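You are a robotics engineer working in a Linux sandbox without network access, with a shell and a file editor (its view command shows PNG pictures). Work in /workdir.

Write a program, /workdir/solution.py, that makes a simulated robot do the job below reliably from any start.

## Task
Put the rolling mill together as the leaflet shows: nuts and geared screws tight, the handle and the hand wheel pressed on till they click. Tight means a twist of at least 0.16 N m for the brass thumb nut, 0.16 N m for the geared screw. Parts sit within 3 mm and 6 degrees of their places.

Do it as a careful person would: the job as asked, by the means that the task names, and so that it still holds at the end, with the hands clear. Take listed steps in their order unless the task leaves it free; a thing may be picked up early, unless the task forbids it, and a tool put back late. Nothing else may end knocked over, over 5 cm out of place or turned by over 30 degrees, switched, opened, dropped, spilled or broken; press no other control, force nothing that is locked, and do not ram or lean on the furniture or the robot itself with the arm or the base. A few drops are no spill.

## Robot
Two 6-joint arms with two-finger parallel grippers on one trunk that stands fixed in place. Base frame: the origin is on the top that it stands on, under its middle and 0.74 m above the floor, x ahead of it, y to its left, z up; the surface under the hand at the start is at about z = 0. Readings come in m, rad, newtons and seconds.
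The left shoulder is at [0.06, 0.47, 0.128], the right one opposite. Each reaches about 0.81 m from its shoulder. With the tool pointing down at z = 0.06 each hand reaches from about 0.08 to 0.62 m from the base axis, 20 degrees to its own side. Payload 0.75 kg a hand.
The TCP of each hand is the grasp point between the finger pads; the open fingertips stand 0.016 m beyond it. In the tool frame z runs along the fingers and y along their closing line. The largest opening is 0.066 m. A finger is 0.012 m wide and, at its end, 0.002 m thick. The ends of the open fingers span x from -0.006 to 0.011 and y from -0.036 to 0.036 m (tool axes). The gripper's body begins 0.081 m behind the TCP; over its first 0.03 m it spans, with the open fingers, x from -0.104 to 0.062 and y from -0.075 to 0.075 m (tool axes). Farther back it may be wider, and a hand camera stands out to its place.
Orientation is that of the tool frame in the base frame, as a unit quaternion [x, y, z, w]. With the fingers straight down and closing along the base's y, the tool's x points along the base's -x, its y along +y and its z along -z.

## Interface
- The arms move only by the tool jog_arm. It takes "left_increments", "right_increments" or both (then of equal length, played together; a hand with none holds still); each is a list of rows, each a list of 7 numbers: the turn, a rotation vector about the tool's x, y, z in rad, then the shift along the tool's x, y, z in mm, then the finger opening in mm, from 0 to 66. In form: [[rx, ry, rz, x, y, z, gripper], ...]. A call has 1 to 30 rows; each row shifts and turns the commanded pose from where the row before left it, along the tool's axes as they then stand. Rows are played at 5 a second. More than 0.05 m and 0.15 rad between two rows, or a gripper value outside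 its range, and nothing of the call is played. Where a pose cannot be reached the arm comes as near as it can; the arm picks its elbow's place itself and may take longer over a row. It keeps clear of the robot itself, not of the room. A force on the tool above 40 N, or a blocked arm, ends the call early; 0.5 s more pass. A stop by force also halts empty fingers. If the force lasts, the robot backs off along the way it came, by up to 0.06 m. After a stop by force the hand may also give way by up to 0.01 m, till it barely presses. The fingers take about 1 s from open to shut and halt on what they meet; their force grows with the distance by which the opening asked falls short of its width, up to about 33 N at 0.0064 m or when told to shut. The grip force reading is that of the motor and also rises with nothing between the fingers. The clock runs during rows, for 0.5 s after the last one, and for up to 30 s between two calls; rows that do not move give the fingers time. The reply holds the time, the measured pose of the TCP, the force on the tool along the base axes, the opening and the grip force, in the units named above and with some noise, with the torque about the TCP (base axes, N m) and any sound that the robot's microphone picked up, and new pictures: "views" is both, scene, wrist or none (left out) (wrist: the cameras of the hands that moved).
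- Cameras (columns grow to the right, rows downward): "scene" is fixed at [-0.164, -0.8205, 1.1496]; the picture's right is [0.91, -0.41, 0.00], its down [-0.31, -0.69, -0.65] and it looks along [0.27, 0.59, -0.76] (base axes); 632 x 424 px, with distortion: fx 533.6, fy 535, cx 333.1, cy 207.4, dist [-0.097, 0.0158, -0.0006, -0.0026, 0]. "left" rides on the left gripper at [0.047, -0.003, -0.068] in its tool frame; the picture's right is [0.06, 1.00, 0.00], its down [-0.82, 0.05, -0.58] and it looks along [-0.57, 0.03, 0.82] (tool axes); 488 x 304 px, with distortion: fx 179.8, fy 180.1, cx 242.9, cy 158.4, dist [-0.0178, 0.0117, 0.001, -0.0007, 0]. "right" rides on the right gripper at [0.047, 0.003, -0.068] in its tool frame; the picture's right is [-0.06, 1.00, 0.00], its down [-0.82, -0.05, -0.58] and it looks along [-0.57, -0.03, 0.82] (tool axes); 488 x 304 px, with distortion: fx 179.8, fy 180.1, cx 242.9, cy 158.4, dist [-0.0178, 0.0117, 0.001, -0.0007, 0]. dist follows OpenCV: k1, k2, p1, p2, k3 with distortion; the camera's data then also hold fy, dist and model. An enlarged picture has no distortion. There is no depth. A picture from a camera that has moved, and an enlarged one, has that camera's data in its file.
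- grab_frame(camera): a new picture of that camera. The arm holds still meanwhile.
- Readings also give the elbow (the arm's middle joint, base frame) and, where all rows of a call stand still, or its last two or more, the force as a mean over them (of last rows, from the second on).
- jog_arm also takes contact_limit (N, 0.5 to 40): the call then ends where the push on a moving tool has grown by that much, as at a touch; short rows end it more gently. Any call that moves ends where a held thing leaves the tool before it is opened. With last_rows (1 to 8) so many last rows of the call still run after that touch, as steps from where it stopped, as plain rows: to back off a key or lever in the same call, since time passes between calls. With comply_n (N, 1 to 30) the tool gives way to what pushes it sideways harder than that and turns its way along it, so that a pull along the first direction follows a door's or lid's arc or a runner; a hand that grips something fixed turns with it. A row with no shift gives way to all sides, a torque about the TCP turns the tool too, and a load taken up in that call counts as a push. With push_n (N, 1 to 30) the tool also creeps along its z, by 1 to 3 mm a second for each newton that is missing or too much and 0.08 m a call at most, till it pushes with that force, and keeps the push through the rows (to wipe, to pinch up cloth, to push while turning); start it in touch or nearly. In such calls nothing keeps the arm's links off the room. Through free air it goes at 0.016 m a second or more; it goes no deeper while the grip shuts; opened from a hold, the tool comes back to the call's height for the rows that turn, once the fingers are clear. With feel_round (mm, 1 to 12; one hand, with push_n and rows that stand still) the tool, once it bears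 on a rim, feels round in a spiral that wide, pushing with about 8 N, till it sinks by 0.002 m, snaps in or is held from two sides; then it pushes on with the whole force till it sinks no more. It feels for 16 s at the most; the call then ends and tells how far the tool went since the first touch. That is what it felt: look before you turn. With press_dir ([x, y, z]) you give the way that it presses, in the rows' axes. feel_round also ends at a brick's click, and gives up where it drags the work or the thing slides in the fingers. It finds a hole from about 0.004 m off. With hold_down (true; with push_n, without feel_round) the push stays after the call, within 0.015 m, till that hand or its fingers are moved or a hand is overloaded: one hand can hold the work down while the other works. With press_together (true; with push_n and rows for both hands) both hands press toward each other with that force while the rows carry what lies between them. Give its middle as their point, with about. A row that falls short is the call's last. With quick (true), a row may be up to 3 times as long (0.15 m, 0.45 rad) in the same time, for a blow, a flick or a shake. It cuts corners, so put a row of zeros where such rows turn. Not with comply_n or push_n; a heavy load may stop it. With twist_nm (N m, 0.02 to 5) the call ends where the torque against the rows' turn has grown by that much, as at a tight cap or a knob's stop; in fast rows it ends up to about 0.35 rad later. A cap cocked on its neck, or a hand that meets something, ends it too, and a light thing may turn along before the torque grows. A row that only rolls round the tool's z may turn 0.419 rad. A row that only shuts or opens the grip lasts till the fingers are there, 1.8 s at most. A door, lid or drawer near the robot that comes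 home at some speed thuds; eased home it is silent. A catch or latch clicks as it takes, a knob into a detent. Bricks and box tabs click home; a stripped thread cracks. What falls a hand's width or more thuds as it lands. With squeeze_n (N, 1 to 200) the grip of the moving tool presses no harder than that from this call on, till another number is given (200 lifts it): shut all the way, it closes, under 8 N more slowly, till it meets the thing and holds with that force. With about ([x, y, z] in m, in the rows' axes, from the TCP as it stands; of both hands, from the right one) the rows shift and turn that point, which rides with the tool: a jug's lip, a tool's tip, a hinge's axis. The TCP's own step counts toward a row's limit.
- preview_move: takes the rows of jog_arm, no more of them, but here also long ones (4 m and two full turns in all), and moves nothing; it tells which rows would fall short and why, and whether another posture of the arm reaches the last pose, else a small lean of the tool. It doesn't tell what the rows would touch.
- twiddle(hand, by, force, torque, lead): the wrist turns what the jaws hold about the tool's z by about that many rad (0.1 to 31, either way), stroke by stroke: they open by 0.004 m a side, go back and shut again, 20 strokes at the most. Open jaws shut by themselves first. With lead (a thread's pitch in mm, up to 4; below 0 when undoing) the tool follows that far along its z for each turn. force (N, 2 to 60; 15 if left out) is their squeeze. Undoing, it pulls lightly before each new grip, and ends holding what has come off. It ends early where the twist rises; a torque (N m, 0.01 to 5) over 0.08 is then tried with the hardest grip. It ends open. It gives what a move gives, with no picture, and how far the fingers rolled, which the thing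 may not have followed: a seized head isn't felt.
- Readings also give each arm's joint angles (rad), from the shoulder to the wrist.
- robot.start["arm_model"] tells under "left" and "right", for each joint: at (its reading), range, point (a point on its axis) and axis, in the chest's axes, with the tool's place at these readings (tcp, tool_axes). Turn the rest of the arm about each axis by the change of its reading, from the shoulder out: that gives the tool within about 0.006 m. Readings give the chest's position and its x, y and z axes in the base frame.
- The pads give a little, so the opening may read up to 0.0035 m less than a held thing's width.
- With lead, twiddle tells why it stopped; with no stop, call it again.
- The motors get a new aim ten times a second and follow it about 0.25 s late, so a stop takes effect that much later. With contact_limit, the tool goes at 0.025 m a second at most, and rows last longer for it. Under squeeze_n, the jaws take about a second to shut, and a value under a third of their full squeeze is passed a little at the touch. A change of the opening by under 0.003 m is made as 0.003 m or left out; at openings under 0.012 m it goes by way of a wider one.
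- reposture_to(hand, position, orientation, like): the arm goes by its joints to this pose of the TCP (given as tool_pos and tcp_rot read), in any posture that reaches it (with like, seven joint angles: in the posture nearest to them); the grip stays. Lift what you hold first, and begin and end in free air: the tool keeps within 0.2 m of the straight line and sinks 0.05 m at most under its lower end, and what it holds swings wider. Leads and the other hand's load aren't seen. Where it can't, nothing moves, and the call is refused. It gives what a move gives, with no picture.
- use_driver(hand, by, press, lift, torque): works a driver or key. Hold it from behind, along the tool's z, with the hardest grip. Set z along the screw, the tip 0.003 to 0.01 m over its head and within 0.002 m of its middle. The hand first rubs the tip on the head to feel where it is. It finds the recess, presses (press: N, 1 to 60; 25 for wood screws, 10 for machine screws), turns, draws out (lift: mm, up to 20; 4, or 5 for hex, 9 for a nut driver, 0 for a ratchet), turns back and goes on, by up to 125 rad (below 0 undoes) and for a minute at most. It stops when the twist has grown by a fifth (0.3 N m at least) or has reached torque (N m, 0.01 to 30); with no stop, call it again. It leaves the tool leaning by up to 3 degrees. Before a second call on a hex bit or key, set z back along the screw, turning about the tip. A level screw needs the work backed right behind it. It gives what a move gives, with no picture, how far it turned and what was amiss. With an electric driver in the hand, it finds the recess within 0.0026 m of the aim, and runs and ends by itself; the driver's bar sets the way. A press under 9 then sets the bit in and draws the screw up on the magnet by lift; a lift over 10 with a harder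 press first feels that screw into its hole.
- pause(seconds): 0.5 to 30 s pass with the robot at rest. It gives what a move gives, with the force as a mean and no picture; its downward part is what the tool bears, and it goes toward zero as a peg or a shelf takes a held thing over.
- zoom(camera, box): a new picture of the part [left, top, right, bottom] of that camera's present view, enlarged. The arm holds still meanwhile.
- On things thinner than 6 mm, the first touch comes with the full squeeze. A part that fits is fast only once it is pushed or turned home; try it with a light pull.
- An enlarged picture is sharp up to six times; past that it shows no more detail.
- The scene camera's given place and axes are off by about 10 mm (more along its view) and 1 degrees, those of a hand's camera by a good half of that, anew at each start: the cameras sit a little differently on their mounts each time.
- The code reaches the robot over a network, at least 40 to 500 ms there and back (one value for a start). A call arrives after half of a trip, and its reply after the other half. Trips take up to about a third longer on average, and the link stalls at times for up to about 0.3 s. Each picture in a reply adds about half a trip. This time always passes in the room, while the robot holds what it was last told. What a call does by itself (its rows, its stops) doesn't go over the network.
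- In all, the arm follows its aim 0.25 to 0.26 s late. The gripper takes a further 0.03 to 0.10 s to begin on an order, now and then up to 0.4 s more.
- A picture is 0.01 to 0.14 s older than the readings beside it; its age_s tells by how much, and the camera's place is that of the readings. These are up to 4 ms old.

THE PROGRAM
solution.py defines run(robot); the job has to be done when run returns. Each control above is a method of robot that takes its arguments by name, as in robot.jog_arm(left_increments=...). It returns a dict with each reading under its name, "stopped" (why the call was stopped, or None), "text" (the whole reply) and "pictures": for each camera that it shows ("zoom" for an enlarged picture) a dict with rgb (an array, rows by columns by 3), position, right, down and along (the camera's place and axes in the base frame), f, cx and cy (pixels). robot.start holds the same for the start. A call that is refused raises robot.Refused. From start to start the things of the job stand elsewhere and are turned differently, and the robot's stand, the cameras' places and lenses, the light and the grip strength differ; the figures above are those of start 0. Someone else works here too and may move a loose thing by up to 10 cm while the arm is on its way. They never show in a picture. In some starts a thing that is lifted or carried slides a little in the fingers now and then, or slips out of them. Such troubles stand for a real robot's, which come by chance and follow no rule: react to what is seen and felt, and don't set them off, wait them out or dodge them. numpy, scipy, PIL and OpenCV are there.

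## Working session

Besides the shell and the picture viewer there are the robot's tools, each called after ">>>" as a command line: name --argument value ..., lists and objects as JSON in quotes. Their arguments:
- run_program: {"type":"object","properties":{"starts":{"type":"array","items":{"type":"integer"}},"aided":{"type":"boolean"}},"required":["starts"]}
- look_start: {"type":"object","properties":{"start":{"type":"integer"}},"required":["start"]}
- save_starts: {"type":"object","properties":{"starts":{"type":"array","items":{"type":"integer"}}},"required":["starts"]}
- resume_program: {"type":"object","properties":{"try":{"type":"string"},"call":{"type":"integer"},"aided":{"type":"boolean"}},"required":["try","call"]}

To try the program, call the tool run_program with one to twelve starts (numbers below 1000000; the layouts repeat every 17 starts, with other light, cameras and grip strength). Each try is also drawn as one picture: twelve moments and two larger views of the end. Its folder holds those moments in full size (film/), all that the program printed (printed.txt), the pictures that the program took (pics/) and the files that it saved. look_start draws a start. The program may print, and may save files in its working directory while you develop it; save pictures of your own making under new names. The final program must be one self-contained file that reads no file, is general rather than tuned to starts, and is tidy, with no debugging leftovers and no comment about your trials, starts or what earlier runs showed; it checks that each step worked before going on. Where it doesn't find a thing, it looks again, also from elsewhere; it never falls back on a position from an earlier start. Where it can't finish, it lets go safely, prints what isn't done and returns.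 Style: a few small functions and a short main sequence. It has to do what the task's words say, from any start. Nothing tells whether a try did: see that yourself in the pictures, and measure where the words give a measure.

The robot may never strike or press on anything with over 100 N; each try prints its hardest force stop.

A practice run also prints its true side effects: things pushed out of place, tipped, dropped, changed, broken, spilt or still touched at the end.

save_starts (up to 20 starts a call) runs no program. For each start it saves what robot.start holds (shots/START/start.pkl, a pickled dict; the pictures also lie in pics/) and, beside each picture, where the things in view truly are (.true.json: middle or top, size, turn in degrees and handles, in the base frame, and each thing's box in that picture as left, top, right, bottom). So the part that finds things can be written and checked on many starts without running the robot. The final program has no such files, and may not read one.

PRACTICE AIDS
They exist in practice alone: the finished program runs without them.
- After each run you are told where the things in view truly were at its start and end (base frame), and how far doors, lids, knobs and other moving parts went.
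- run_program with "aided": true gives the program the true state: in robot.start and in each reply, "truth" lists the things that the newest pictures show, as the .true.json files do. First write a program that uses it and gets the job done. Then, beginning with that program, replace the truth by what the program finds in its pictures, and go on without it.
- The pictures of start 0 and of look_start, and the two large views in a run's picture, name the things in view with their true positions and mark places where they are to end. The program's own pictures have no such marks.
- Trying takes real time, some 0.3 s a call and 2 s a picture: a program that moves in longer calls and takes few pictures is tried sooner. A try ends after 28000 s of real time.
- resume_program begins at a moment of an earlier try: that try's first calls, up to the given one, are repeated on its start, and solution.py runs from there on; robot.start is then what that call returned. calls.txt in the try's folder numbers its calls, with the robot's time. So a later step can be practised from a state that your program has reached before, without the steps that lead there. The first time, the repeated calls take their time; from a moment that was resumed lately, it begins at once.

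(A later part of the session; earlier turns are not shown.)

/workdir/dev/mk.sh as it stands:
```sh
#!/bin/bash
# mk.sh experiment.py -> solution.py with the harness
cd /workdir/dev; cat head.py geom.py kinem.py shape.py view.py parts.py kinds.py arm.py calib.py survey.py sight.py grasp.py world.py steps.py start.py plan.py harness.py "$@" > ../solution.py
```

```bash
cd /workdir/dev; cat start.py harness.py x4.py x6.py
```

```text
# ---------------------------------------------------------------- getting to know the place

WIDE = [108, 0, 380, 169]


def look_at(cell, arm, point, distance, headings=(0,), slopes=(0, 5, 10, -10, 15, 20, 25, 30, 35, 40)):
    """A wide picture of the table round a point, from the first of these directions that is free; or None."""
    for T in look_poses(arm, point, distance, headings, slopes):
        if cell.room(T, OPEN) > 15:
            arm.opening = OPEN
            cell.travel(arm, T)
            return arm.zoom(WIDE)
    return None


def blue_spot(view):
    """The point of the table at which the picture's largest blue patch lies, or None."""
    colour = np.log(cv2.GaussianBlur(view.rgb.astype(np.float32), (0, 0), 1.5) + 8)
    blue = colour[..., 2] - colour[..., 0]
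    mask = cv2.morphologyEx((blue > np.median(blue) + 0.45).astype(np.uint8), cv2.MORPH_CLOSE, np.ones((5, 5)))
    count, _, stats, middles = cv2.connectedComponentsWithStats(mask)
    if count < 2:
        return None
    ray = view.camera[:3, :3] @ np.r_[(middles[1 + stats[1:, 4].argmax()] - view.centre) / view.f, 1]
    return view.camera[:3, 3] + ray * (30 - view.camera[2, 3]) / ray[2]


def find_frame(cell):
    """Look for the blue frame between the arms; gives the arm that found it."""
    for point, arm in itertools.product(((300, 20, 50), (300, 150, 50), (300, -110, 50), (180, 20, 50)), cell.arms):
        view = look_at(cell, arm, point, 340, (0, -30 * arm.side, -60 * arm.side), (10, 20, 30, 40))
        spot = view and blue_spot(view)
        if spot is not None:
            poses = [inv(view.camera) @ shift(*spot[:2]) @ spin(Z, heading) for heading in range(0, 360, 4)]
            fits = [view.fit(FRAME.shape, seen, spread(10, 3), [arm.fingers()])
                    for _, seen in match(view, FRAME.shape, poses, 30, [arm.fingers()], scale=2)[:10]]
            seen, info, share = max(fits, key=lambda fit: fit[2], default=(None, None, 0))
            say('find', spot.round(), share)
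            if share > 0.45:
                cell.calibration.begin(view.camera @ seen)
                cell.calibration.learn(arm, seen, info, True)
                return arm
    raise Mishap('the frame is not to be found')


def frame_look(cell, arm):
    """Learn from a picture of the bare frame; gives how much better its keys show as believed than turned round."""
    seen, covariance = cell.calibration.expect(arm, True)
    view, others = arm.zoom_on(apply(seen, FRAME.shape.skin), 12), [arm.fingers()]
    roll = min(12, 3 * np.degrees(np.sqrt(covariance[5, 5])))
    poses = [spin(unit(apply(seen, FRAME.shape.ball[0])), turn) @ seen for turn in np.linspace(-roll, roll, 1 + 2 * int(roll / 1.5))]
    got, info, share = max((view.fit(FRAME.shape, start, covariance, others, (12, 8, 4, 2.5), seen)
                            for _, start in match(view, FRAME.shape, poses, view.f * 0.16, others)[:3]),
                           key=lambda fit: fit[2], default=(None, None, 0))
    if share < 0.4:
        say('frame look failed', share)
        return 0.0
    cell.calibration.learn(arm, got, info, True)
    keys = [view.fit(keys_shape(), T, spread(0.3, 0.1), others + [(FRAME.shape, T)], (2.5,))[2] for T in (got, got @ spin(Z, 180))]
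    say(arm.name, 'frame', round(share, 2), dif(got, seen), np.round(keys, 2))
    return keys[0] - keys[1]


def calibrate_joints(cell, arm):
    """Look at the frame from postures that differ as much as they can."""
    done, vote = [arm.q], 0.0
    for _ in range(5):
        poses = [T for T in look_poses(arm, apply(cell.calibration.frame, (0, 0, 60)), 270, slopes=(10, 25, 40), row=85)
                 if abs(arm.joints(T)[5]) < 2.2 and cell.room(T, OPEN) > 10]
        unlike = np.min([np.linalg.norm((arm.joints(np.array(poses)) - q) * [2, 1, 1, 1, 1.5, 0.6], axis=1) for q in done], axis=0)
        cell.travel(arm, poses[unlike.argmax()])
        done.append(arm.q)
        vote += frame_look(cell, arm)
    if vote < 0:
        cell.calibration.state[26] += np.pi


def overview(cell, turn=0):
    """Pictures from above of all the table that the arms reach; each turn takes them from other places."""
    dx, dy, heading = ((0, 0, 0), (40, 45, 25), (-25, -45, -25))[turn % 3]
    views = [look_at(cell, arm, (x + dx, y + dy, 0), 365, (heading * arm.side, 0, -30 * arm.side))
             for arm, columns in zip(cell.arms, ((70, 250, 430), (-50, -230, -410))) for y, way in zip(columns, (-1, 1, -1))
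             for x in (90, 230, 370, 510, 630)[:5 if turn else 4][::way]]
    return [view for view in views if view]


def start_up(cell):
    """Calibrate both arms and find all things."""
    unseen = Thing(UNSEEN, np.eye(4))
    cell.things.append(unseen)
    for arm in cell.arms:
        cell.park(arm)
        calibrate_camera(cell.calibration, arm)
    first = find_frame(cell)
    for arm in sorted(cell.arms, key=lambda each: each is not first):
        calibrate_joints(cell, arm)
    cell.frame = Thing(FRAME, cell.calibration.frame)
    views = overview(cell)
    fixtures, wall = find_fixtures(views, cell.frame)
    cell.place_wall(wall)
    say('wall', wall)
    cell.things.remove(unseen)
    cell.things, cell.boards = cell.things + [cell.frame] + fixtures, fixtures[:2]
    cell.things += find_parts(views, cell.missing(), cell.things, cell.boards)
    say('world', [(t.kind.name, t.middle.round().tolist(), round(t.share, 2)) for t in cell.things], 'missing', [k.name for k in cell.missing()])


def look_round(cell, point, turn):
    """Two pictures of the table round a point; each turn takes them from other sides."""
    arm = cell.arms[int(point[1] < 0)]
    sides = (((0, (0, 10, 20, 30, 40)), (-70, (20, 30, 40))), ((60, (15, 25, 35)), (-120, (15, 25, 35))))[turn]
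    views = [look_at(cell, arm, (*point[:2], 0), 290, np.array([0, -30, 30, -60, 60]) + heading * arm.side, slopes) for heading, slopes in sides]
    return [view for view in views if view]


def confirm(cell, thing):
    """Look at a sighting from close by, and if in doubt from another side too; whether the part is there."""
    arm, sighting = cell.arms[int(thing.middle[1] < 0)], Thing(thing.kind, thing.pose)
    cell.things.append(thing)
    for elsewhere in (False, True):
        if not cell.view_from_best(arm, thing, elsewhere) or cell.identify(arm, thing, 0.58) or thing.share < 0.35:
            break
    cell.things.remove(thing)
    if not thing.sure:
        cell.doubted.append(sighting)
    return thing.sure


def survey_anew(cell, check):
    """Look over all the table and find the loose parts afresh; those that do not show are kept as they were known."""
    cell.surveys += 1
    views, old = overview(cell, cell.surveys), [thing for thing in cell.loose() if thing.kind in PARTS and not thing.sure]
    known = [thing for thing in cell.things if thing not in old]
    found = find_parts(views, cell.missing() + [thing.kind for thing in old], known, cell.boards, cell.doubted, check)
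    cell.things = known + found
    for thing in old:
        if thing.kind in cell.missing() and all(np.linalg.norm(thing.middle - other.middle) > 15 for other in found):
            cell.things.append(thing)
    say('survey', cell.surveys, [(t.kind.name, t.middle.round().tolist(), round(t.share, 2), round(angle(t.pose[:3, 2], Z))) for t in found], 'missing', [k.name for k in cell.missing()])


def search(cell, kind, point):
    """Look for a part of this kind: near the point where one was lost, then all over the table."""
    views, check = [], lambda thing: thing.kind is not kind or confirm(cell, thing)
    for turn in range(2 * (point is None), 5):
        if turn < 2:
            views += look_round(cell, point, turn)
            found = find_parts(views, [kind], cell.things, cell.boards, cell.doubted, check)
            cell.things += found
            say('search', turn, [(t.kind.name, t.middle.round().tolist(), round(t.share, 2), round(angle(t.pose[:3, 2], Z))) for t in found])
        else:
            survey_anew(cell, check)
        if any(thing.kind is kind and (thing.sure or turn > 1) for thing in cell.loose()):
            return

import pickle, time, os, re, glob
np.set_printoptions(precision=2, suppress=True, linewidth=200)
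OUT = open('out.txt', 'w', buffering=1)
CALLS, SIM, VIEWS, CAP = [0], [0.0], [0], [2800]
def say(*a): print(f'[{CALLS[0]} {SIM[0]:.0f}s v{VIEWS[0]}]', *a, file=OUT)
def dif(A, B):
    s = step_of(inv(A) @ B); return np.r_[s[:3], np.degrees(s[3:])].round(1)
START = int((re.findall(r'start(\d+)', os.getcwd()) or [os.environ.get('START', 0)])[0])
JOGS = open('jogs.pkl', 'wb')
class Proxy:
    def __init__(s, robot): s.robot, s.start, s.Refused = robot, robot.start, robot.Refused
    def __getattr__(s, name):
        def call(**k):
            r = getattr(s.robot, name)(**k); CALLS[0] += 1
            SIM[0] = r.get('time', SIM[0])
            if SIM[0] > CAP[0]: CAP[0] = 1e9; raise TimeoutError('cap')
            if name != 'zoom': pickle.dump((CALLS[0], name, k, {a: b for a, b in r.items() if a not in ('pictures', 'truth')}), JOGS); JOGS.flush()
            if r.get('stopped') or name not in ('jog_arm', 'zoom') or 'push_n' in k or 'sound' in r:
                say('   >', name, ' '.join(l for l in r['text'].split('\n') if not re.match(r'(time|left_|right_|chest|(left|right) joints allow)', l))[:420])
            return r
        return call
os.makedirs('views', exist_ok=True)
LAST = []
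def flush_view():
    for v, n in LAST:
        im = (255 * (v.rgb / 255) ** 0.7).astype(np.uint8); im = cv2.resize(im, None, fx=1.5, fy=1.5, interpolation=cv2.INTER_CUBIC)
        for k, (name, shape, seen, share, others) in enumerate(v.drawn):
            P, _ = v.edges(shape, seen, others, 500)
            for u in v.project(apply(seen, P)): cv2.circle(im, tuple(int(round(((a + .5) * 1.5 - .5) * 16)) for a in u), 13, (0, 255, 0), -1, cv2.LINE_AA, 4)
            cv2.putText(im, f'{n} {name} {share:.2f}', (4, 16 + 16 * k), 0, .5, (255, 0, 255), 1, cv2.LINE_AA)
        if not v.drawn: cv2.putText(im, f'{n}', (4, 16), 0, .5, (255, 0, 255), 1, cv2.LINE_AA)
        cv2.imwrite(f'views/{n:03d}.jpg', im[..., ::-1])
        pickle.dump(dict(png=cv2.imencode('.png', v.rgb)[1], f=v.f, cx=v.centre[0], cy=v.centre[1], q=v.q, errors=v.errors, side=v.arm.side, width=v.width,
                         drawn=[(d[0], d[2], d[3]) for d in v.drawn], world=v.world), open(f'views/{n:03d}.pkl', 'wb'))
    LAST.clear()
CELL = []
def world_of(cell): return [(t.kind.name, t.pose, t.seat, t.grip) for t in cell.things]
_zoom = Arm.zoom
def _logzoom(self, box):
    flush_view(); v = _zoom(self, box); VIEWS[0] += 1
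    v.drawn, v.errors, v.world = [], self.errors.copy(), world_of(CELL[0]) if CELL else None
    LAST.append((v, VIEWS[0])); return v
Arm.zoom = _logzoom
_track = track
def track(view, kind, seen, covariance, others, reach):
    r = _track(view, kind, seen, covariance, others, reach)
    view.drawn.append((kind.name, kind.look, r[0], r[2], others)); return r
_recognise = recognise
def recognise(view, kinds, middle, hiding, *a, **k):
    t = _recognise(view, kinds, middle, hiding, *a, **k); view.drawn.clear()
    if t: view.drawn.append(('? ' + t.kind.name, t.kind.look, inv(view.camera) @ t.pose, t.share, view.blockers(hiding)))
    return t
KK = {k.name: k for k in PARTS + (FRAME, LEAFLET, ROLLER_BOARD, PARTS_BOARD, ROBOT, UNSEEN, WALL)}
def checkpoint(cell, name):
    pickle.dump(dict(calls=CALLS[0], state=cell.calibration.state, cov=cell.calibration.covariance, world=world_of(cell),
                     arms=[(a.slack, a.opening, a.parked, a.held and cell.things.index(a.held)) for a in cell.arms]), open(f'cp_{name}.pkl', 'wb'))
    say('checkpoint', name)
def restore(robot, path=None, fresh=False):
    path = path and sorted(glob.glob(f'/workdir/runs/{path[0]}_start{START}/cp_{path[1]}.pkl'))[-1]
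    cell = Cell(Proxy(robot)); CELL.append(cell); cal = cell.calibration
    if path:
        c = pickle.load(open(path, 'rb')); CALLS[0] = 0 if fresh else c['calls']; cell.things = []
        for name, T, seat, grip in c['world']:
            cell.things.append(Thing(KK[name], T)); cell.things[-1].seat, cell.things[-1].grip = seat, grip
        for a, (slack, opening, parked, held) in zip(cell.arms, c['arms']): a.slack, a.opening, a.parked, a.held = slack, opening, parked, held and cell.things[held]
        for a in cell.arms:
            a.hold = a.width
            if fresh: a.slack, a.parked, a.opening = np.zeros(6), False, OPEN
        if cell.things[1].kind is not WALL: cell.things.insert(1, Thing(WALL, shift(y=590 if START in (4, 8) else 640)))
        if cell.things[2].kind is not WALL: cell.things.insert(2, Thing(WALL, shift(BACK_WALL, 400) @ spin(Z, -90)))
        cell.place_wall(cell.things[1].pose[1, 3])
    else:
        start_up(cell); checkpoint(cell, 'start'); return cell
    cal.state, cal.covariance = c['state'], c['cov']
    for a in cell.arms: a.errors = cal.state[cal.block(a)]
    cell.frame = [t for t in cell.things if t.kind is FRAME][0]; cell.boards = [t for t in cell.things if t.kind in (ROLLER_BOARD, PARTS_BOARD)]
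    cell.rebuild_mill()
    return cell


def work(cell, which):
    try:
        for k in which:
            t0 = time.process_time()
            n = sum(t.seat is not None for t in cell.things); say('STEP', k)
            if not install(cell, STEPS[k]):
                say('FAILED', k)
                if n == sum(t.seat is not None for t in cell.things): break
            checkpoint(cell, k); say('cpu', round(time.process_time() - t0, 1))
    except Exception as e:
        import traceback; say(traceback.format_exc()[-900:])
        say('MISHAP', e); checkpoint(cell, 'mishap'); cell.arms[0].zoom([0, 0, 488, 304]); cell.arms[1].zoom([0, 0, 488, 304])
    finally:
        flush_view()




def run(robot):
    try:
        cell = restore(robot)
        work(cell, range(20))
        for arm in cell.arms: cell.park(arm)
        say('END', cell.arms[0].bumps, cell.arms[1].bumps)
    except Exception:
        import traceback; say(traceback.format_exc()[-900:]); flush_view()

RNG = np.random.default_rng(START + 100); ARMED = []; CAP[0] = 3100
_jog = Arm.jog
def jog(self, rows, **options):
    if ARMED and self.held and len(rows) > 9 and not options:
        ARMED.clear(); k = int(RNG.integers(3, min(len(rows) - 2, 27))); name = self.held.kind.name
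        full = [[float(v) for v in row] + [0.0 if i < k - 1 else min(66.0, self.hold + 8)] for i, row in enumerate(rows[:k + 2])]
        self.note(self.robot.jog_arm(**{self.name + '_increments': full}))
        self.note(self.robot.jog_arm(**{self.name + '_increments': [[0, 0, 0, 0, 0, 0, 0.0]] * 5}))
        r = self.robot.grab_frame(camera='scene'); tr = r.get('truth') or []; tr = tr['things'] if isinstance(tr, dict) else tr
        say('DROPPED', name, k, len(rows), self.tool[:3, 3].round(), [(t['name'], np.round(1000 * np.array(t.get('centre', [0]))).tolist(), np.round(1000 * np.array(t.get('size', [0]))).tolist()) for t in tr if name.split()[-1] in t['name']])
        raise Slip(f'the {name} slipped out of the fingers')
    return _jog(self, rows, **options)
Arm.jog = jog
def run(robot):
    try:
        cell = restore(robot, ('023', 'start'), True); skip = set()
        for k in range(20):
            ARMED[:] = [1] * (RNG.random() < (0.3 if k < 11 else 0.45))
            if k in skip: continue
            n = sum(t.seat is not None for t in cell.things)
            work(cell, [k])
            if CAP[0] > 1e8: break
            if n == sum(t.seat is not None for t in cell.things):
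                skip |= {0: {*range(1, 20)} - {8, 9}, 8: set(), 9: set(), 11: {13}, 12: {14}, 17: {18}}.get(k, {*range(k, 20)} - {8, 9} if k < 11 else set())
        for arm in cell.arms: cell.park(arm)
        say('END', cell.arms[0].bumps, cell.arms[1].bumps)
    except Exception:
        import traceback; say(traceback.format_exc()[-900:]); flush_view()
```

```bash
cd /workdir/dev; sed -n 1,250p plan.py
```

```text
# ---------------------------------------------------------------- taking and putting

def reach_for(cell, carry):
    """Bring the open fingers round the part, looking at it on the way; whether it lies as the plan took it to."""
    arm, thing, hold = carry.arm, carry.source.thing, carry.grasp.tool
    arm.opening, thing.pose = carry.take[2], carry.take[1] @ inv(hold)
    cell.travel(arm, arm.eased(thing.pose @ hold @ shift(z=-65)))
    believed = Thing(thing.kind, thing.pose)
    if not (thing.sure or cell.identify(arm, thing, 0.44)):
        raise Mishap(f'the {thing.kind.name} is not there')
    if thing.kind is not believed.kind or angle_between(thing.pose, believed.pose) > 6 or np.linalg.norm(thing.middle - believed.middle) > 8:
        return False
    arm.go(arm.eased(thing.pose @ hold @ shift(z=-25)), within=3)
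    if not cell.see_part(arm, thing, [thing.pose]):
        raise Mishap(f'the {thing.kind.name} is not where it was')
    arm.go(thing.pose @ hold, within=1.3, tries=3, pace=10, **{'contact_limit': 20} if carry.source.margin < 0 else {})
    say('  at part', round(thing.share, 2), dif(thing.pose @ hold, arm.tool), arm.force)
    if arm.off(thing.pose @ hold) > 4:
        raise Mishap(f'the hand does not get to the {thing.kind.name}')
    if carry.grasp.grazes:
        arm.go(shift(z=-2.5) @ thing.pose @ hold, tries=1, pace=3, touching=True)
        arm.push(6, -Z, 5)
        say('  grazed', dif(thing.pose @ hold, arm.tool), arm.force)
    return True


def lift(cell, carry):
    """Shut the fingers on the part and lift it."""
    arm, thing, grip = carry.arm, carry.source.thing, inv(carry.arm.tool) @ carry.source.thing.pose
    arm.grip(0.0, rest=2, squeeze_n=200)
    say('  gripped', round(arm.width, 2), 'of', carry.grasp.width, 'force', arm.reply[arm.name + '_finger_force'])
    if abs(arm.width - carry.grasp.width + 0.5) > 3:
        raise Mishap(f'the fingers missed the {thing.kind.name}')
    thing.grip, thing.sure = shift(y=-apply(grip @ carry.grasp.tool, (2.5, 0, 13))[1]) @ grip, False
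    arm.held, arm.hold = thing, arm.width
    if arm.go(pose(carry.source.way * max(40, carry.source.heights[-1])) @ arm.tool, tries=1, pace=15, contact_limit=25):
        let_go(arm, carry.take[2])
        raise Mishap(f'the {thing.kind.name} is stuck')
    before = thing.grip
    seen = cell.see_load(arm)
    say('  in hand', seen, round(thing.share, 2), round(arm.width, 2), dif(before, thing.grip))


def let_go(arm, opening):
    thing, arm.held = arm.held, None
    thing.pose, thing.grip = arm.tool @ thing.grip, None
    arm.grip(opening, rest=2)


def withdraw(cell, arm, way, far):
    """Draw the open hand back from what it has let go, along its own axis or along `way`, whichever is freer."""
    ways = (-arm.tool[:3, 2], way)
    rooms = [sum(cell.room(pose(each * h) @ arm.tool, arm.opening, most=2) for h in (6, 12, 20, 30)) for each in ways]
    arm.go(arm.eased(pose(ways[int(rooms[1] > rooms[0] + 1)] * far) @ arm.tool), tries=1, pace=15)


def set_down(cell, arm, where, opening):
    """Stand the held part on the table in this pose."""
    thing = arm.held
    cell.travel(arm, arm.eased(shift(z=45) @ where @ inv(thing.grip)))
    cell.see_load(arm)
    arm.go(shift(z=8) @ where @ inv(thing.grip), pace=15)
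    for _ in range(2):
        if (arm.tool @ thing.grip)[2, 3] > where[2, 3] + 1.5:
            arm.go(shift(z=-3) @ where @ inv(thing.grip), tries=1, pace=4, touching=True, contact_limit=20)
    say('  set down', dif(where, arm.tool @ thing.grip), arm.force)
    let_go(arm, opening)
    thing.pose = where
    withdraw(cell, arm, Z, 55)


def lay_aside(cell, arm):
    """Lay the held part on a free spot, whichever way up it is held."""
    thing, turns = arm.held, np.array([spin(Z, turn) for turn in range(0, 360, 30)])
    tools = []
    for spot, T in itertools.product(free_spots(cell, thing), turns @ pose(turn=arm.tool[:3, :3])):
        low = min(apply(T @ thing.grip, thing.kind.shape.skin)[:, 2].min(), apply(T, hand_shape(round(arm.width)).skin)[:, 2].min() - 3)
        tools.append(shift(*spot, -low) @ T)
    tools.sort(key=lambda T: float(arm.effort(T)))
    tool = next((T for T in tools if cell.room(shift(z=10) @ T, min(arm.width + 16, OPEN)) > 8), tools[0])
    set_down(cell, arm, tool @ thing.grip, arm.width + 16)


class Fitting:
    """A held part on its way into its seat."""

    def __init__(self, cell, carry, step):
        self.cell, self.arm, self.thing, self.step = cell, carry.arm, carry.arm.held, step
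        self.seat = step.seat @ inv(carry.target.pose) @ carry.put[1] @ inv(carry.grasp.tool)
        self.planned, self.release = carry.put[1], carry.put[3]

    @property
    def way(self):
        return self.cell.frame.pose[:3, :3] @ self.step.way

    @property
    def offset(self):
        """From the seat to the part, in the frame's axes."""
        return (inv(self.cell.frame.pose) @ self.arm.tool @ self.thing.grip)[:3, 3] - self.seat[:3, 3]

    @property
    def height(self):
        return self.offset @ self.step.way

    @property
    def aside(self):
        return np.linalg.norm(np.cross(self.offset, self.step.way))

    def aim(self, height, outward=0.0):
        return self.step.at(self.cell, shift(x=outward) @ self.seat, height) @ inv(self.thing.grip)

    def approach(self):
        over = 160 - apply(self.seat, self.thing.kind.shape.skin)[:, 2].min() if self.step.way is Z else 0
        self.cell.travel(self.arm, self.arm.eased(self.aim(max(over, self.step.entry + 25))))
        if over > self.step.entry + 40:
            self.look()

    def look(self):
        f0, g0 = self.cell.frame.pose, self.thing.grip
        ok = self.cell.see_mill(self.arm), self.cell.see_load(self.arm)
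        say('  look', ok, 'mill', round(self.cell.frame.share, 2), dif(f0, self.cell.frame.pose), 'load', round(self.thing.share, 2), dif(g0, self.thing.grip), self.offset)
        last = self.aim(self.release)
        if not ok[1] or angle_between(last, self.planned) > 8 and (
                not self.arm.reaches(last) or self.cell.room(last, self.arm.width + 4, most=2) < -2):
            raise Mishap(f'the {self.thing.kind.name} has shifted in the fingers')

    def line_up(self):
        """Hold the part just before its first narrow place, as exactly as the camera and the joints allow."""
        self.arm.go(self.aim(self.step.entry + 12), within=3, pace=15)
        self.look()
        for _ in range(4):
            self.arm.go(self.aim(min(self.height - 2, self.step.entry + 3) if self.aside < 2.5 else self.height), tries=1, pace=3, touching=self.height < self.step.entry + 1)
            say('  near', self.offset, angle_between(self.aim(0), self.arm.tool).round(2))
            if self.aside < 1.8 and self.height < self.step.entry + 5.5:
                break

    def sink(self, height, enough, pace, outward=0.0):
        """Move in to this height; whether the part got as far as `enough`. If it seems not to, it may have slid in the fingers."""
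        for _ in range(2):
            before = self.height
            if before > enough:
                self.arm.go(self.aim(height, outward), tries=1, pace=pace, touching=True, contact_limit=16)
                say('  sink', self.offset, 'to', height, self.arm.force)
            if self.height > before - 6:
                break
        if self.height > enough:
            g0 = self.thing.grip
            seen = self.cell.see_load(self.arm)
            say('  short', seen, round(self.thing.share, 2), dif(g0, self.thing.grip), self.offset)
        return self.height <= enough and self.aside < 7

    def feel(self, enough):
        """Feel round for the way in; whether the part got as far as `enough`."""
        self.arm.push(6, -self.way, feel_round=3)
        say('  felt', self.offset, self.arm.force)
        self.arm.relax()
        say('  relaxed', self.offset, self.arm.force)
        return self.height <= enough and self.aside < 7

    def enter(self):
        """Move in till the part may be let go; whether it got there."""
        entered, deep, outward = self.step.entry - 3.5, self.release + 2.5, self.step.outward
        if not (self.sink(max(self.step.entry - 7, self.release - 1.5), entered, 3) or self.feel(entered)):
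            return False
        for side in (1, -1, 1.6) if outward else (0,):
            if side not in (0, 1):
                self.arm.go(self.aim(self.height + 6, side * outward), tries=1, pace=3, touching=True)
            if self.sink(self.release - 1.5, deep, 7, side * outward):
                return True
        return self.feel(deep)

    def draw_out(self):
        """Go back to before the first narrow place; whether the part came along."""
        self.arm.go(pose(self.way * (self.step.entry + 9 - self.height)) @ self.arm.tool, tries=2, pace=6, contact_limit=14)
        say('  drawn out', self.offset, self.arm.force)
        return self.height > self.step.entry


def insert(cell, carry, step):
    """Bring the held part into its seat and let it go there; gives the seat, turned as the part is."""
    fitting, arm = Fitting(cell, carry, step), carry.arm
    for each in cell.arms:
        each.clicked = False
    try:
        fitting.approach()
        for _ in range(4):
            fitting.line_up()
            if fitting.enter() or not fitting.draw_out():
                break
        else:
            raise Mishap(f'the {step.kind.name} does not go in')
        if step.kind is WHEEL and fitting.height < step.rest + 4:
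            press_home(cell, arm, -fitting.way, comply_n=2)
            arm.relax()
    except Slip as slip:
        say('SLIP', slip, fitting.offset)
        if fitting.aside > 15:
            raise
    let_go(arm, carry.put[2])
    withdraw(cell, arm, fitting.way, 35)
    return fitting.seat


def inspect(cell, arm, step, thing, seat, rest):
    """Look whether a part stands in its seat at the height `rest`, and again from elsewhere if it seems not to.
    It is left with the pose in which it was seen."""
    spins = step.kind is HANDLE and rest > 0
    stands = [(rest, 0)] + [(h, 0) for h in {*np.arange(5, 21, 5.0), step.entry} if rest + 3 < h <= step.entry]
    stands, found = stands + [(rest, turn) for turn in range(-85, 90, 10) if spins], None
    for look in range(3):
        thing.pose = step.at(cell, seat, rest)
        cell.view_from_best(arm, thing, elsewhere=look > 0)
        cell.see_mill(arm)
        aimed, way = Thing(thing.kind, step.at(cell, seat, rest)), cell.frame.pose[:3, :3] @ step.way
        guesses = [step.at(cell, seat, height) @ spin(Z, turn) for height, turn in stands]
        if cell.see_part(arm, thing, guesses, 0.7 + 1.8 * np.abs(way), (1, 1, 3) if step.kind is HANDLE else 3):
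            offset = thing.middle - aimed.middle
            say('  inspect', round(thing.share, 2), cell.frame.pose[:3, :3].T @ offset, dif(aimed.pose, thing.pose)[3:])
            turn = np.degrees(np.abs(step_of(inv(aimed.pose) @ thing.pose)[3:]))
            if offset @ way < 2.8 and np.linalg.norm(np.cross(offset, way)) < 2.8 and (turn < (7, 7, 180 if spins else 5)).all():
                return True
            if found is not None:
                return False
            found = thing.pose
    if found is None:
        raise Mishap(f'the {step.kind.name} is not in the mill')
    thing.pose = found
    return False


# ---------------------------------------------------------------- screwing and pressing home

THREADS = {NUT: (1.25, 21.6, 3.5, 15), SCREW: (1.5, 49, 41, 8)}  # lead, width of the head, height of the fingertips, light squeeze
STROKE, FREE_RUN = 5.2, 34.0  # rad: one turn of the wrist, and how far a thread surely runs before it seats
TIGHT, ENOUGH = 0.25, 0.19  # N m: the twist aimed at, and the least that will do if the fingers slip


def press_home(cell, arm, way, **options):
    """Press harder and harder till it clicks, or till the hand has gone too far for that."""
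    start = arm.tool[:3, 3]
    for force in (12, 16, 20, 24, 27, 30):
        if not cell.clicked and np.linalg.norm(arm.tool[:3, 3] - start) < 12:
            arm.push(force, way, 8, **options)
            say('  pressed', force, arm.tool[:3, 3], arm.force, arm.clicked)


def come_over(cell, step, thing, tip, opening, roll):
    """Bring a hand upright over a part in the mill, with its last joint at `roll`, and look at the part from there.
    Gives the arm and the pose in which the fingertips are at the part's height `tip`."""
    upright = shift(*thing.pose[:3, 3] + Z * (tip + 16)) @ DOWN
```

```bash
cd /workdir/dev; sed -n 251,470p plan.py
```

```text
    arm = min(cell.arms, key=lambda each: backward(upright, each.side)[1])
    upright = upright @ spin(Z, np.degrees(arm.side * arm.joints(upright)[5] + roll))
    if step.kind.turn:
        upright = nearest([pose(upright[:3, 3], flattened(thing.pose)[:3, :3]) @ DOWN @ spin(Z, turn) for turn in (0, 180)], upright)
    arm.opening, hold = opening, inv(pose(thing.pose[:3, 3])) @ upright
    cell.travel(arm, arm.eased(shift(z=40) @ upright))
    arm.go(arm.eased(shift(z=22) @ upright), within=3)
    before = thing.pose
    seen = cell.see_part(arm, thing, [thing.pose], (3, 3, 1))
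    say('  over', arm.name, seen, round(thing.share, 2), dif(before, thing.pose))
    return arm, pose(thing.pose[:3, 3]) @ hold


def run_down(arm, squeeze, fast):
    """One stroke with a light grip, of which so many rad go fast; whether the twist rose."""
    arm.grip(0.0, squeeze_n=squeeze)
    return any(arm.roll(turn, pace, twist_nm=0.1) for turn, pace in ((fast, 0.41), (STROKE - fast, 0.1)) if turn > 0.05)


def pull_tight(arm):
    """Turn on in small steps with the hardest grip; the highest twist felt beyond the wrist's own friction."""
    arm.roll(0.06, 0.1)
    friction, peak, log = max(arm.twist, 0.0), 0.0, []
    arm.grip(0.0, rest=2, squeeze_n=200)
    for k in range(16):
        if peak < TIGHT and (k < 10 or peak > 0.1):
            arm.roll(0.025 if arm.twist > friction + 0.07 else 0.04, 0.1)
            peak = max(peak, arm.twist - friction); log.append(round(float(arm.twist), 2))
    say('  pulled', round(friction, 2), log, round(arm.width, 1))
    return peak


def tighten(cell, step, thing):
    """Run a nut or a screw down its thread and pull it tight; the arm that did it, and whether it is tight."""
    lead, width, tip, squeeze = THREADS[step.kind]
    arm, start = come_over(cell, step, thing, tip, width + 12, -STROKE / 2)
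    turned, peaks, seated = 0.0, [0.0], False
    for _ in range(18):
        goal = shift(z=-min(lead * turned / 2 / np.pi, step.rest)) @ start
        if not turned or arm.off(goal) > 2:
            arm.go(goal, within=1.2, tries=3, pace=6)
        before, d0 = arm.q[5], dif(goal, arm.tool)
        if seated:
            peaks.append(pull_tight(arm))
            seated = peaks[-1] > 0.1
        else:
            seated = run_down(arm, squeeze, np.clip(FREE_RUN - turned, 0, STROKE)) or turned > FREE_RUN
        turn = abs(arm.q[5] - before)
        say('  stroke', d0[:3], round(turned + turn, 1), seated, 'w', round(arm.width, 1), 'twist', round(arm.twist, 2), arm.tool[:3, 3] - goal[:3, 3])
        arm.grip(width + 12, squeeze_n=200)
        if max(peaks) > (TIGHT if len(peaks) < 4 else ENOUGH) or len(peaks) > 6:
            break
        arm.roll(-turn, 0.41)
        if not seated:
            arm.play([[0, 0, 0, 0, 0, lead * turn / 2 / np.pi]])
        turned += turn
    arm.go(arm.eased(shift(z=30) @ arm.tool), tries=1)
    return arm, max(peaks) > ENOUGH


def square_handle(cell, arm, thing, touch):
    """Turn the loose handle by its hub till its bar lies along the mill; gives the hand's pose `touch`, turned with it."""
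    for _ in range(4):
        guesses = [flattened(thing.pose, thing.pose[2, 3]) @ spin(Z, turn) for turn in range(-90, 90, 15)]
        if not (cell.see_mill(arm) and cell.see_part(arm, thing, guesses, (2, 2, 1), (1, 1, 5))):
            break
        turn = (heading_of(inv(cell.frame.pose) @ thing.pose) + 90) % 180 - 90
        touch = nearest([pose(touch[:3, 3], flattened(thing.pose)[:3, :3]) @ DOWN @ spin(Z, half) for half in (0, 180)], touch)
        say('  handle turn', round(turn, 1), round(thing.share, 2), round(cell.frame.share, 2))
        if abs(turn) < 2:
            return touch
        arm.go(arm.eased(shift(z=22) @ touch), within=3)
        arm.go(shift(z=-8) @ touch, within=1.2, tries=3, pace=6)
        arm.grip(0.0, squeeze_n=15)
        arm.roll(np.radians(turn), 0.05)
        arm.grip(40, squeeze_n=200)
        touch, thing.pose = touch @ spin(Z, turn), thing.pose @ spin(Z, -turn)
        arm.go(arm.eased(shift(z=22) @ touch), within=3)
    if abs((heading_of(inv(cell.frame.pose) @ thing.pose) + 90) % 180 - 90) > 3.5:
        raise Mishap('the handle does not lie along the mill')
    return touch


def press_handle(cell, step, thing):
    """Press the handle home with the tips of the shut fingers; the arm that did it, and whether it clicked."""
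    arm, touch = come_over(cell, step, thing, 25.5, 40, 0)
    if not cell.clicked:
        touch = square_handle(cell, arm, thing, touch)
    arm.grip(0.0, squeeze_n=200)
    arm.go(touch @ shift(-4, 0, -3), pace=6, tries=3, within=1.5, touching=True)
    press_home(cell, arm, -Z)
    arm.go(arm.eased(shift(z=30) @ arm.tool), tries=1)
    arm.opening = 40
    return arm, cell.clicked


def press_wheel(cell, step, thing):
    """Press the wheel home with a fingertip on each side of its hole; the arm that did it, and whether it clicked."""
    face, way = cell.frame.pose @ shift(*step.seat[:3, 3] + X * (step.rest + 21.6)), cell.frame.pose[:3, 0]
    options = [(arm, face @ spin(Y, lean) @ DOWN @ spin(Z, roll) @ shift(-edge, 0, -16))
               for arm in cell.arms for lean in (55, 45, 35) for roll, edge in ((0, 9), (180, -1))]
    arm, touch = min(options, key=lambda each: each[0].effort(each[1]) / 10 + each[1][2, 2] * -3 - cell.room(pose(way * 12) @ each[1], 20, most=10))
    arm.opening = 20
    cell.travel(arm, arm.eased(pose(way * 25 + Z * 25) @ touch))
    seen, before = cell.see_mill(arm), face
    touch = cell.frame.pose @ shift(*step.seat[:3, 3] + X * (step.rest + 21.6)) @ inv(face) @ touch
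    arm.go(pose(way * 12) @ touch, pace=10)
    arm.go(pose(way * 2) @ touch, pace=4, tries=3, within=1.5, touching=True)
    say('  at wheel', seen, touch[:3, 2], touch[:3, 0], dif(touch, arm.tool), arm.force)
    press_home(cell, arm, -way, comply_n=2)
    arm.go(pose(way * 25) @ arm.tool)
    return arm, cell.clicked


def fasten(cell, step, thing, seat):
    """Screw or press a part home from where it rests; whether it is fast and in its place."""
    for _ in range(3):
        try:
            arm, fast = {HANDLE: press_handle, WHEEL: press_wheel}.get(step.kind, tighten)(cell, step, thing)
            if inspect(cell, arm, step, thing, seat, 0) and fast:
                return True
        except Mishap as mishap:
            say('MISHAP', mishap)
            for arm in cell.arms:
                get_clear(arm)
    return False


# ---------------------------------------------------------------- the job

def get_clear(arm):
    """Open an empty hand and raise it."""
    if not arm.parked:
        arm.grip(max(arm.opening, arm.width + 12), squeeze_n=200)
        arm.go(arm.eased(shift(z=np.clip(260 - arm.tool[2, 3], 0, 60)) @ arm.tool), tries=1)


def recover(cell, arm, thing):
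    """After a mishap with a part: get the hand free and forget where the part was. Gives the point to look near."""
    with contextlib.suppress(Mishap):
        if arm.held and arm.width > arm.hold - 4:
            lay_aside(cell, arm)
    with contextlib.suppress(Mishap):
        if arm.held:
            thing.pose, thing.grip, arm.held = arm.tool @ thing.grip, None, None
        get_clear(arm)
    cell.things.remove(thing)
    if thing.share < 0.65:
        cell.doubted.append(thing)
    return thing.middle


def choose(cell, step):
    """The loose part to use for a step, or None. A bearing not yet seen from close by may be of either height."""
    things = [thing for thing in cell.loose() if thing.kind is step.kind or thing.kind in twins(step.kind) and not thing.sure]
    thing = min(things, default=None, key=lambda each: (each.kind is not step.kind, not each.sure,
                                                        np.linalg.norm(each.middle - apply(cell.frame.pose, step.seat[:3, 3]))))
    if thing:
        thing.kind = step.kind
    return thing


def bring(cell, step, carry, target):
    """Carry a part to its seat or to a stop on the way; gives the seat if it got there."""
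    if not reach_for(cell, carry):
        return None
    lift(cell, carry)
    if carry.target is target:
        return insert(cell, carry, step)
    return set_down(cell, carry.arm, carry.put[1] @ inv(carry.grasp.tool), carry.put[2])


def install(cell, step):
    """Carry out a step of the leaflet; whether it is done. A part that twice sits badly is taken out and looked at afresh."""
    lost, stuck, misfits = None, None, 0
    for _ in range(14):
        if not stuck and (lost is not None or not choose(cell, step)):
            search(cell, step.kind, lost)
        thing, lost = stuck or choose(cell, step), None
        if not thing or sum(arm.bumps for arm in cell.arms) > 6:
            say('none known'); return False
        source, target = step.place(cell, thing, thing.pose) if stuck else Place(cell, thing, thing.pose), step.place(cell, thing)
        carry, stuck = stuck and misfits % 2 == 0 and part_way(source, target) or plan(source, target), None
        if not carry:
            say('no plan', thing.kind.name, thing.middle.round(), round(angle(thing.pose[:3, 2], Z)))
            cell.things.remove(thing)
            cell.doubted.append(thing)
            lost = thing.middle
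            continue
        say('PLAN', thing.kind.name, thing.middle.round(), carry.arm.name, round(carry.cost, 1), 'w', carry.grasp.width, 'tilt', round(angle(carry.take[1][:3, 2], -Z)), round(angle(carry.put[1][:3, 2], -Z)), 'drop', round(carry.put[3], 1), 'direct' if carry.target is target else carry.target.pose[:3, 3], 'BOLD' * (source.margin < 0))
        try:
            seat = bring(cell, step, carry, target)
            if seat is None:
                continue
            rest = 0 if step.kind is WHEEL and cell.clicked else step.rest
            if not inspect(cell, carry.arm, step, thing, seat, rest):
                stuck, thing.sure, misfits = thing, True, misfits + 1
                continue
        except Mishap as mishap:
            say('MISHAP', mishap, carry.arm.tool[:3, 3].round())
            carry.grasp.discourage()
            lost = recover(cell, carry.arm, thing)
            continue
        done = not rest or fasten(cell, step, thing, seat)
        thing.seat = seat
        cell.place_mill(cell.frame.pose)
        cell.rebuild_mill()
        return done
    return False
```

```bash
cd /workdir/dev; export OMP_NUM_THREADS=1 OPENBLAS_NUM_THREADS=1; ./mk.sh x4.py; cat dry.py; cat t20.py; (time python dry.py 1) 2>&1 | tail -30
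```

```text
"""dry.py START [words]: mock run from the saved survey world (no startup)."""
import sys,os,pickle,glob,numpy as np
os.makedirs('/tmp/dry',exist_ok=True); os.chdir('/tmp/dry'); n=os.environ['START']=sys.argv[1]
sys.path.insert(0,'/workdir/dev'); from mock import Mock
G={}; exec(compile(open('/workdir/solution.py').read(),'solution.py','exec'),G)
G['Arm'].softness=lambda s,q:np.zeros((2,6))
_t=G['_track']; G['_track']=lambda v,k,seen,*a:(lambda r:(seen,r[1],0.8))(_t(v,k,seen,*a))
def rec(view,kinds,b,*a,**k):
    t=G['Thing'](b.kind,b.pose); t.share=.8; return t
G['_recognise']=rec
_p=G['lift']
def lift(cell,carry): M.width=carry.grasp.width; return _p(cell,carry)
G['lift']=lift
W=[G['Thing'](G['KK'][a],b) for a,b,_ in pickle.load(open(f'/workdir/dev/world{n}.pkl','rb'))]
def find_frame(cell): cell.calibration.begin(W[0].pose); return cell.arms[0]
G['find_frame']=find_frame; G['find_fixtures']=lambda *a:(W[1:4],640.); _fp=G['find_parts']
G['find_parts']=lambda *a:W[4:] if len(a[1])>19 else []
M=Mock(G,int(n))
try: G['run'](M)
finally: print('\n'.join(l[:200] for l in open('out.txt').read().split('\n') if any(w in l for w in sys.argv[2:] or ['PLAN','FAIL','MISHAP','no plan'])))
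"""t20.py run start ...: find_parts on the first overview, against the run's own result"""
from lib import *
say=lambda *a:None
run=sys.argv[1]
for n in map(int,sys.argv[2:]):
    c=cell_from(f'/workdir/runs/{run}_start{n}/cp_start.pkl',n%17)
    V=[v for k in range(14,42) if (v:=loadview(f'{run}_{n}',k)) and abs(v.f-323)<5 and any(t.kind is UNSEEN for t in v.things)][-24:]
    t=time.time(); found=find_parts(V,[k for k in PARTS for _ in range(k.count)],[t for t in c.things if t.kind not in PARTS],c.boards,())
    old=[t for t in c.things if t.kind in PARTS]
    diff=lambda A,B:[(a.kind.name,a.middle.round().tolist(),round(float(a.share),2)) for a in A if not any(b.kind is a.kind and np.linalg.norm(a.middle-b.middle)<6 for b in B)]
    print(n,len(found),round(time.time()-t),'new',diff(found,old),'gone',diff(old,found),flush=True)
[105 0s v47] PLAN short bearing [118. 153.  11.] left 0.5 w 29.2 tilt 8 8 drop 14.0 direct 
[126 0s v56] PLAN plain roller [376. 307.  32.] left 0.8 w 32 tilt 7 8 drop 0.0 direct 
[149 0s v65] PLAN tall bearing [438. 155.  17.] left 0.8 w 29.2 tilt 0 0 drop 0.0 direct 
[171 0s v74] PLAN tall bearing [273. 284.  26.] left 1.1 w 29.2 tilt 8 8 drop 0.0 direct 
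[193 0s v83] PLAN grooved roller [439. 317.  32.] left 0.1 w 32 tilt 1 0 drop 0.0 direct 
[216 0s v92] PLAN pressure block [133.  49.   9.] left 1.4 w 29.2 tilt 8 8 drop 6.0 direct 
[239 0s v101] PLAN pressure block [320. 253.  18.] left 1.4 w 29.2 tilt 8 8 drop 6.0 direct 
[261 0s v110] PLAN feed table [ 499. -415.   33.] right 0.9 w 53.6 tilt 8 8 drop 0.0 direct 
[286 0s v119] PLAN gear guard [ 242. -356.   57.] right 0.0 w 44 tilt 0 0 drop 0.0 [125.  30.   0.] 
[300 0s v123] PLAN gear guard [125.  30.  48.] left 0.2 w 44 tilt 0 0 drop 0.0 direct 
[323 0s v132] PLAN bridge [ 425. -175.   29.] right 0.7 w 16.1 tilt 15 15 drop 0.0 direct 
[344 0s v139] PLAN washer [ 274. -216.   18.] right 2.5 w 17.6 tilt 15 15 drop 5.0 direct 
[365 0s v146] PLAN washer [ 232. -215.   18.] right 1.5 w 17.6 tilt 0 0 drop 3.0 direct 
[385 0s v153] PLAN thumb nut [187. -15.   7.] left 0.7 w 21.6 tilt 0 0 drop 7.5 direct 
[852 0s v169] FAILED 13
[852 0s v169] PLAN thumb nut [  52. -242.    7.] right 0.6 w 21.6 tilt 8 8 drop 7.5 direct 
[1319 0s v185] FAILED 14
[1319 0s v185] PLAN geared screw [172. -94.  26.] left 0.1 w 46.6 tilt 7 8 drop 9.5 direct 
[1786 0s v201] FAILED 15
[1786 0s v201] PLAN geared screw [ 340. -224.   37.] right 0.1 w 46.6 tilt 1 0 drop 9.5 direct 
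[2253 0s v217] FAILED 16
[2253 0s v217] PLAN brass gear [ 277. -412.   15.] right 0.7 w 17.6 tilt 15 15 drop 0.0 direct 
[2273 0s v224] PLAN handle [ 147. -193.    8.] right 6.9 w 17 tilt 15 75 drop 4.5 direct 
[2447 0s v264] FAILED 18
[2447 0s v264] PLAN hand wheel [ 253. -322.   37.] right 1.1 w 55.6 tilt 14 25 drop 3.5 direct 
[2516 0s v280] FAILED 19

real	1m25.593s
user	1m24.498s
sys	0m0.835s
```

```bash
cd /workdir/dev; export OMP_NUM_THREADS=1 OPENBLAS_NUM_THREADS=1; ls ../runs | grep 023; (python t20.py 023 20 21 22 23 25 26 > /tmp/a.txt 2>&1 &) ; time python t20.py 023 27 28 29 31 32 33; sleep 5; cat /tmp/a.txt
```

```text
023_start20
023_start21
023_start22
023_start23
023_start25
023_start26
023_start27
023_start28
023_start29
023_start31
023_start32
023_start33
27 20 65 new [] gone []
tilted brass gear [ 371. -297.   24.] 0.75 0.8 5
odd pressure block [([401.0, 479.0, 13.0], 0.85, 19), ([402.0, 481.0, 10.0], 0.84, 18), ([262.0, -333.0, 29.0], 0.5, 75), ([257.0, -333.0, 28.0], 0.48, 104), ([262.0, -333.0, 28.0], 0.47, 103)]
28 20 110 new [] gone []
odd geared screw [([287.0, -67.0, 23.0], 0.75, 47), ([287.0, -67.0, 23.0], 0.74, 47), ([287.0, -67.0, 22.0], 0.73, 47), ([287.0, -66.0, 21.0], 0.71, 46), ([287.0, -66.0, 20.0], 0.64, 46)]
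29 20 76 new [] gone []
31 20 51 new [] gone []
tilted geared screw [ 345. -221.   39.] 0.68 0.36 9
20 20 65 new [] gone []
21 20 60 new [('geared screw', [246.0, -463.0, 26.0], 0.84)] gone []
tilted brass gear [ 261. -410.   16.] 0.66 0.66 2
odd feed table [([233.0, -381.0, 26.0], 0.77, 66), ([232.0, -381.0, 26.0], 0.76, 67), ([233.0, -381.0, 26.0], 0.76, 66), ([232.0, -381.0, 26.0], 0.75, 67), ([233.0, -382.0, 27.0], 0.57, 65)]
22 20 92 new [('feed table', [233.0, -381.0, 26.0], 0.77)] gone []
tilted geared screw [ 342. -225.   37.] 0.71 0.48 9
tilted brass gear [ 138. -334.   15.] 0.74 0.69 5
23 20 55 new [] gone []Traceback (most recent call last):
  File "/workdir/dev/t20.py", line 6, in <module>
    c=cell_from(f'/workdir/runs/{run}_start{n}/cp_start.pkl',n%17)
  File "/workdir/dev/lib.py", line 43, in cell_from
    c=pickle.load(open(path,'rb')); cell=Cell(FakeRobot(n)); cell.things=[]; cal=cell.calibration
                  ~~~~^^^^^^^^^^^
FileNotFoundError: [Errno 2] No such file or directory: '/workdir/runs/023_start32/cp_start.pkl'

real	5m3.951s
user	4m58.170s
sys	0m0.833s
```

```bash
pkill -f t20.py; cat /tmp/a.txt | tail -4; cd /workdir/dev; mkdir -p old/v27; cp *.py old/v27/; ./mk.sh x4.py; df -h /workdir | tail -1; free -m
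```

```text
22 20 92 new [('feed table', [233.0, -381.0, 26.0], 0.77)] gone []
tilted geared screw [ 342. -225.   37.] 0.71 0.48 9
tilted brass gear [ 138. -334.   15.] 0.74 0.69 5
23 20 55 new [] gone []
/dev/vda        252G  7.4G   74G  10% /
               total        used        free      shared  buff/cache   available
Mem:            3984         391        3297          13         558        3593
Swap:              0           0           0
```

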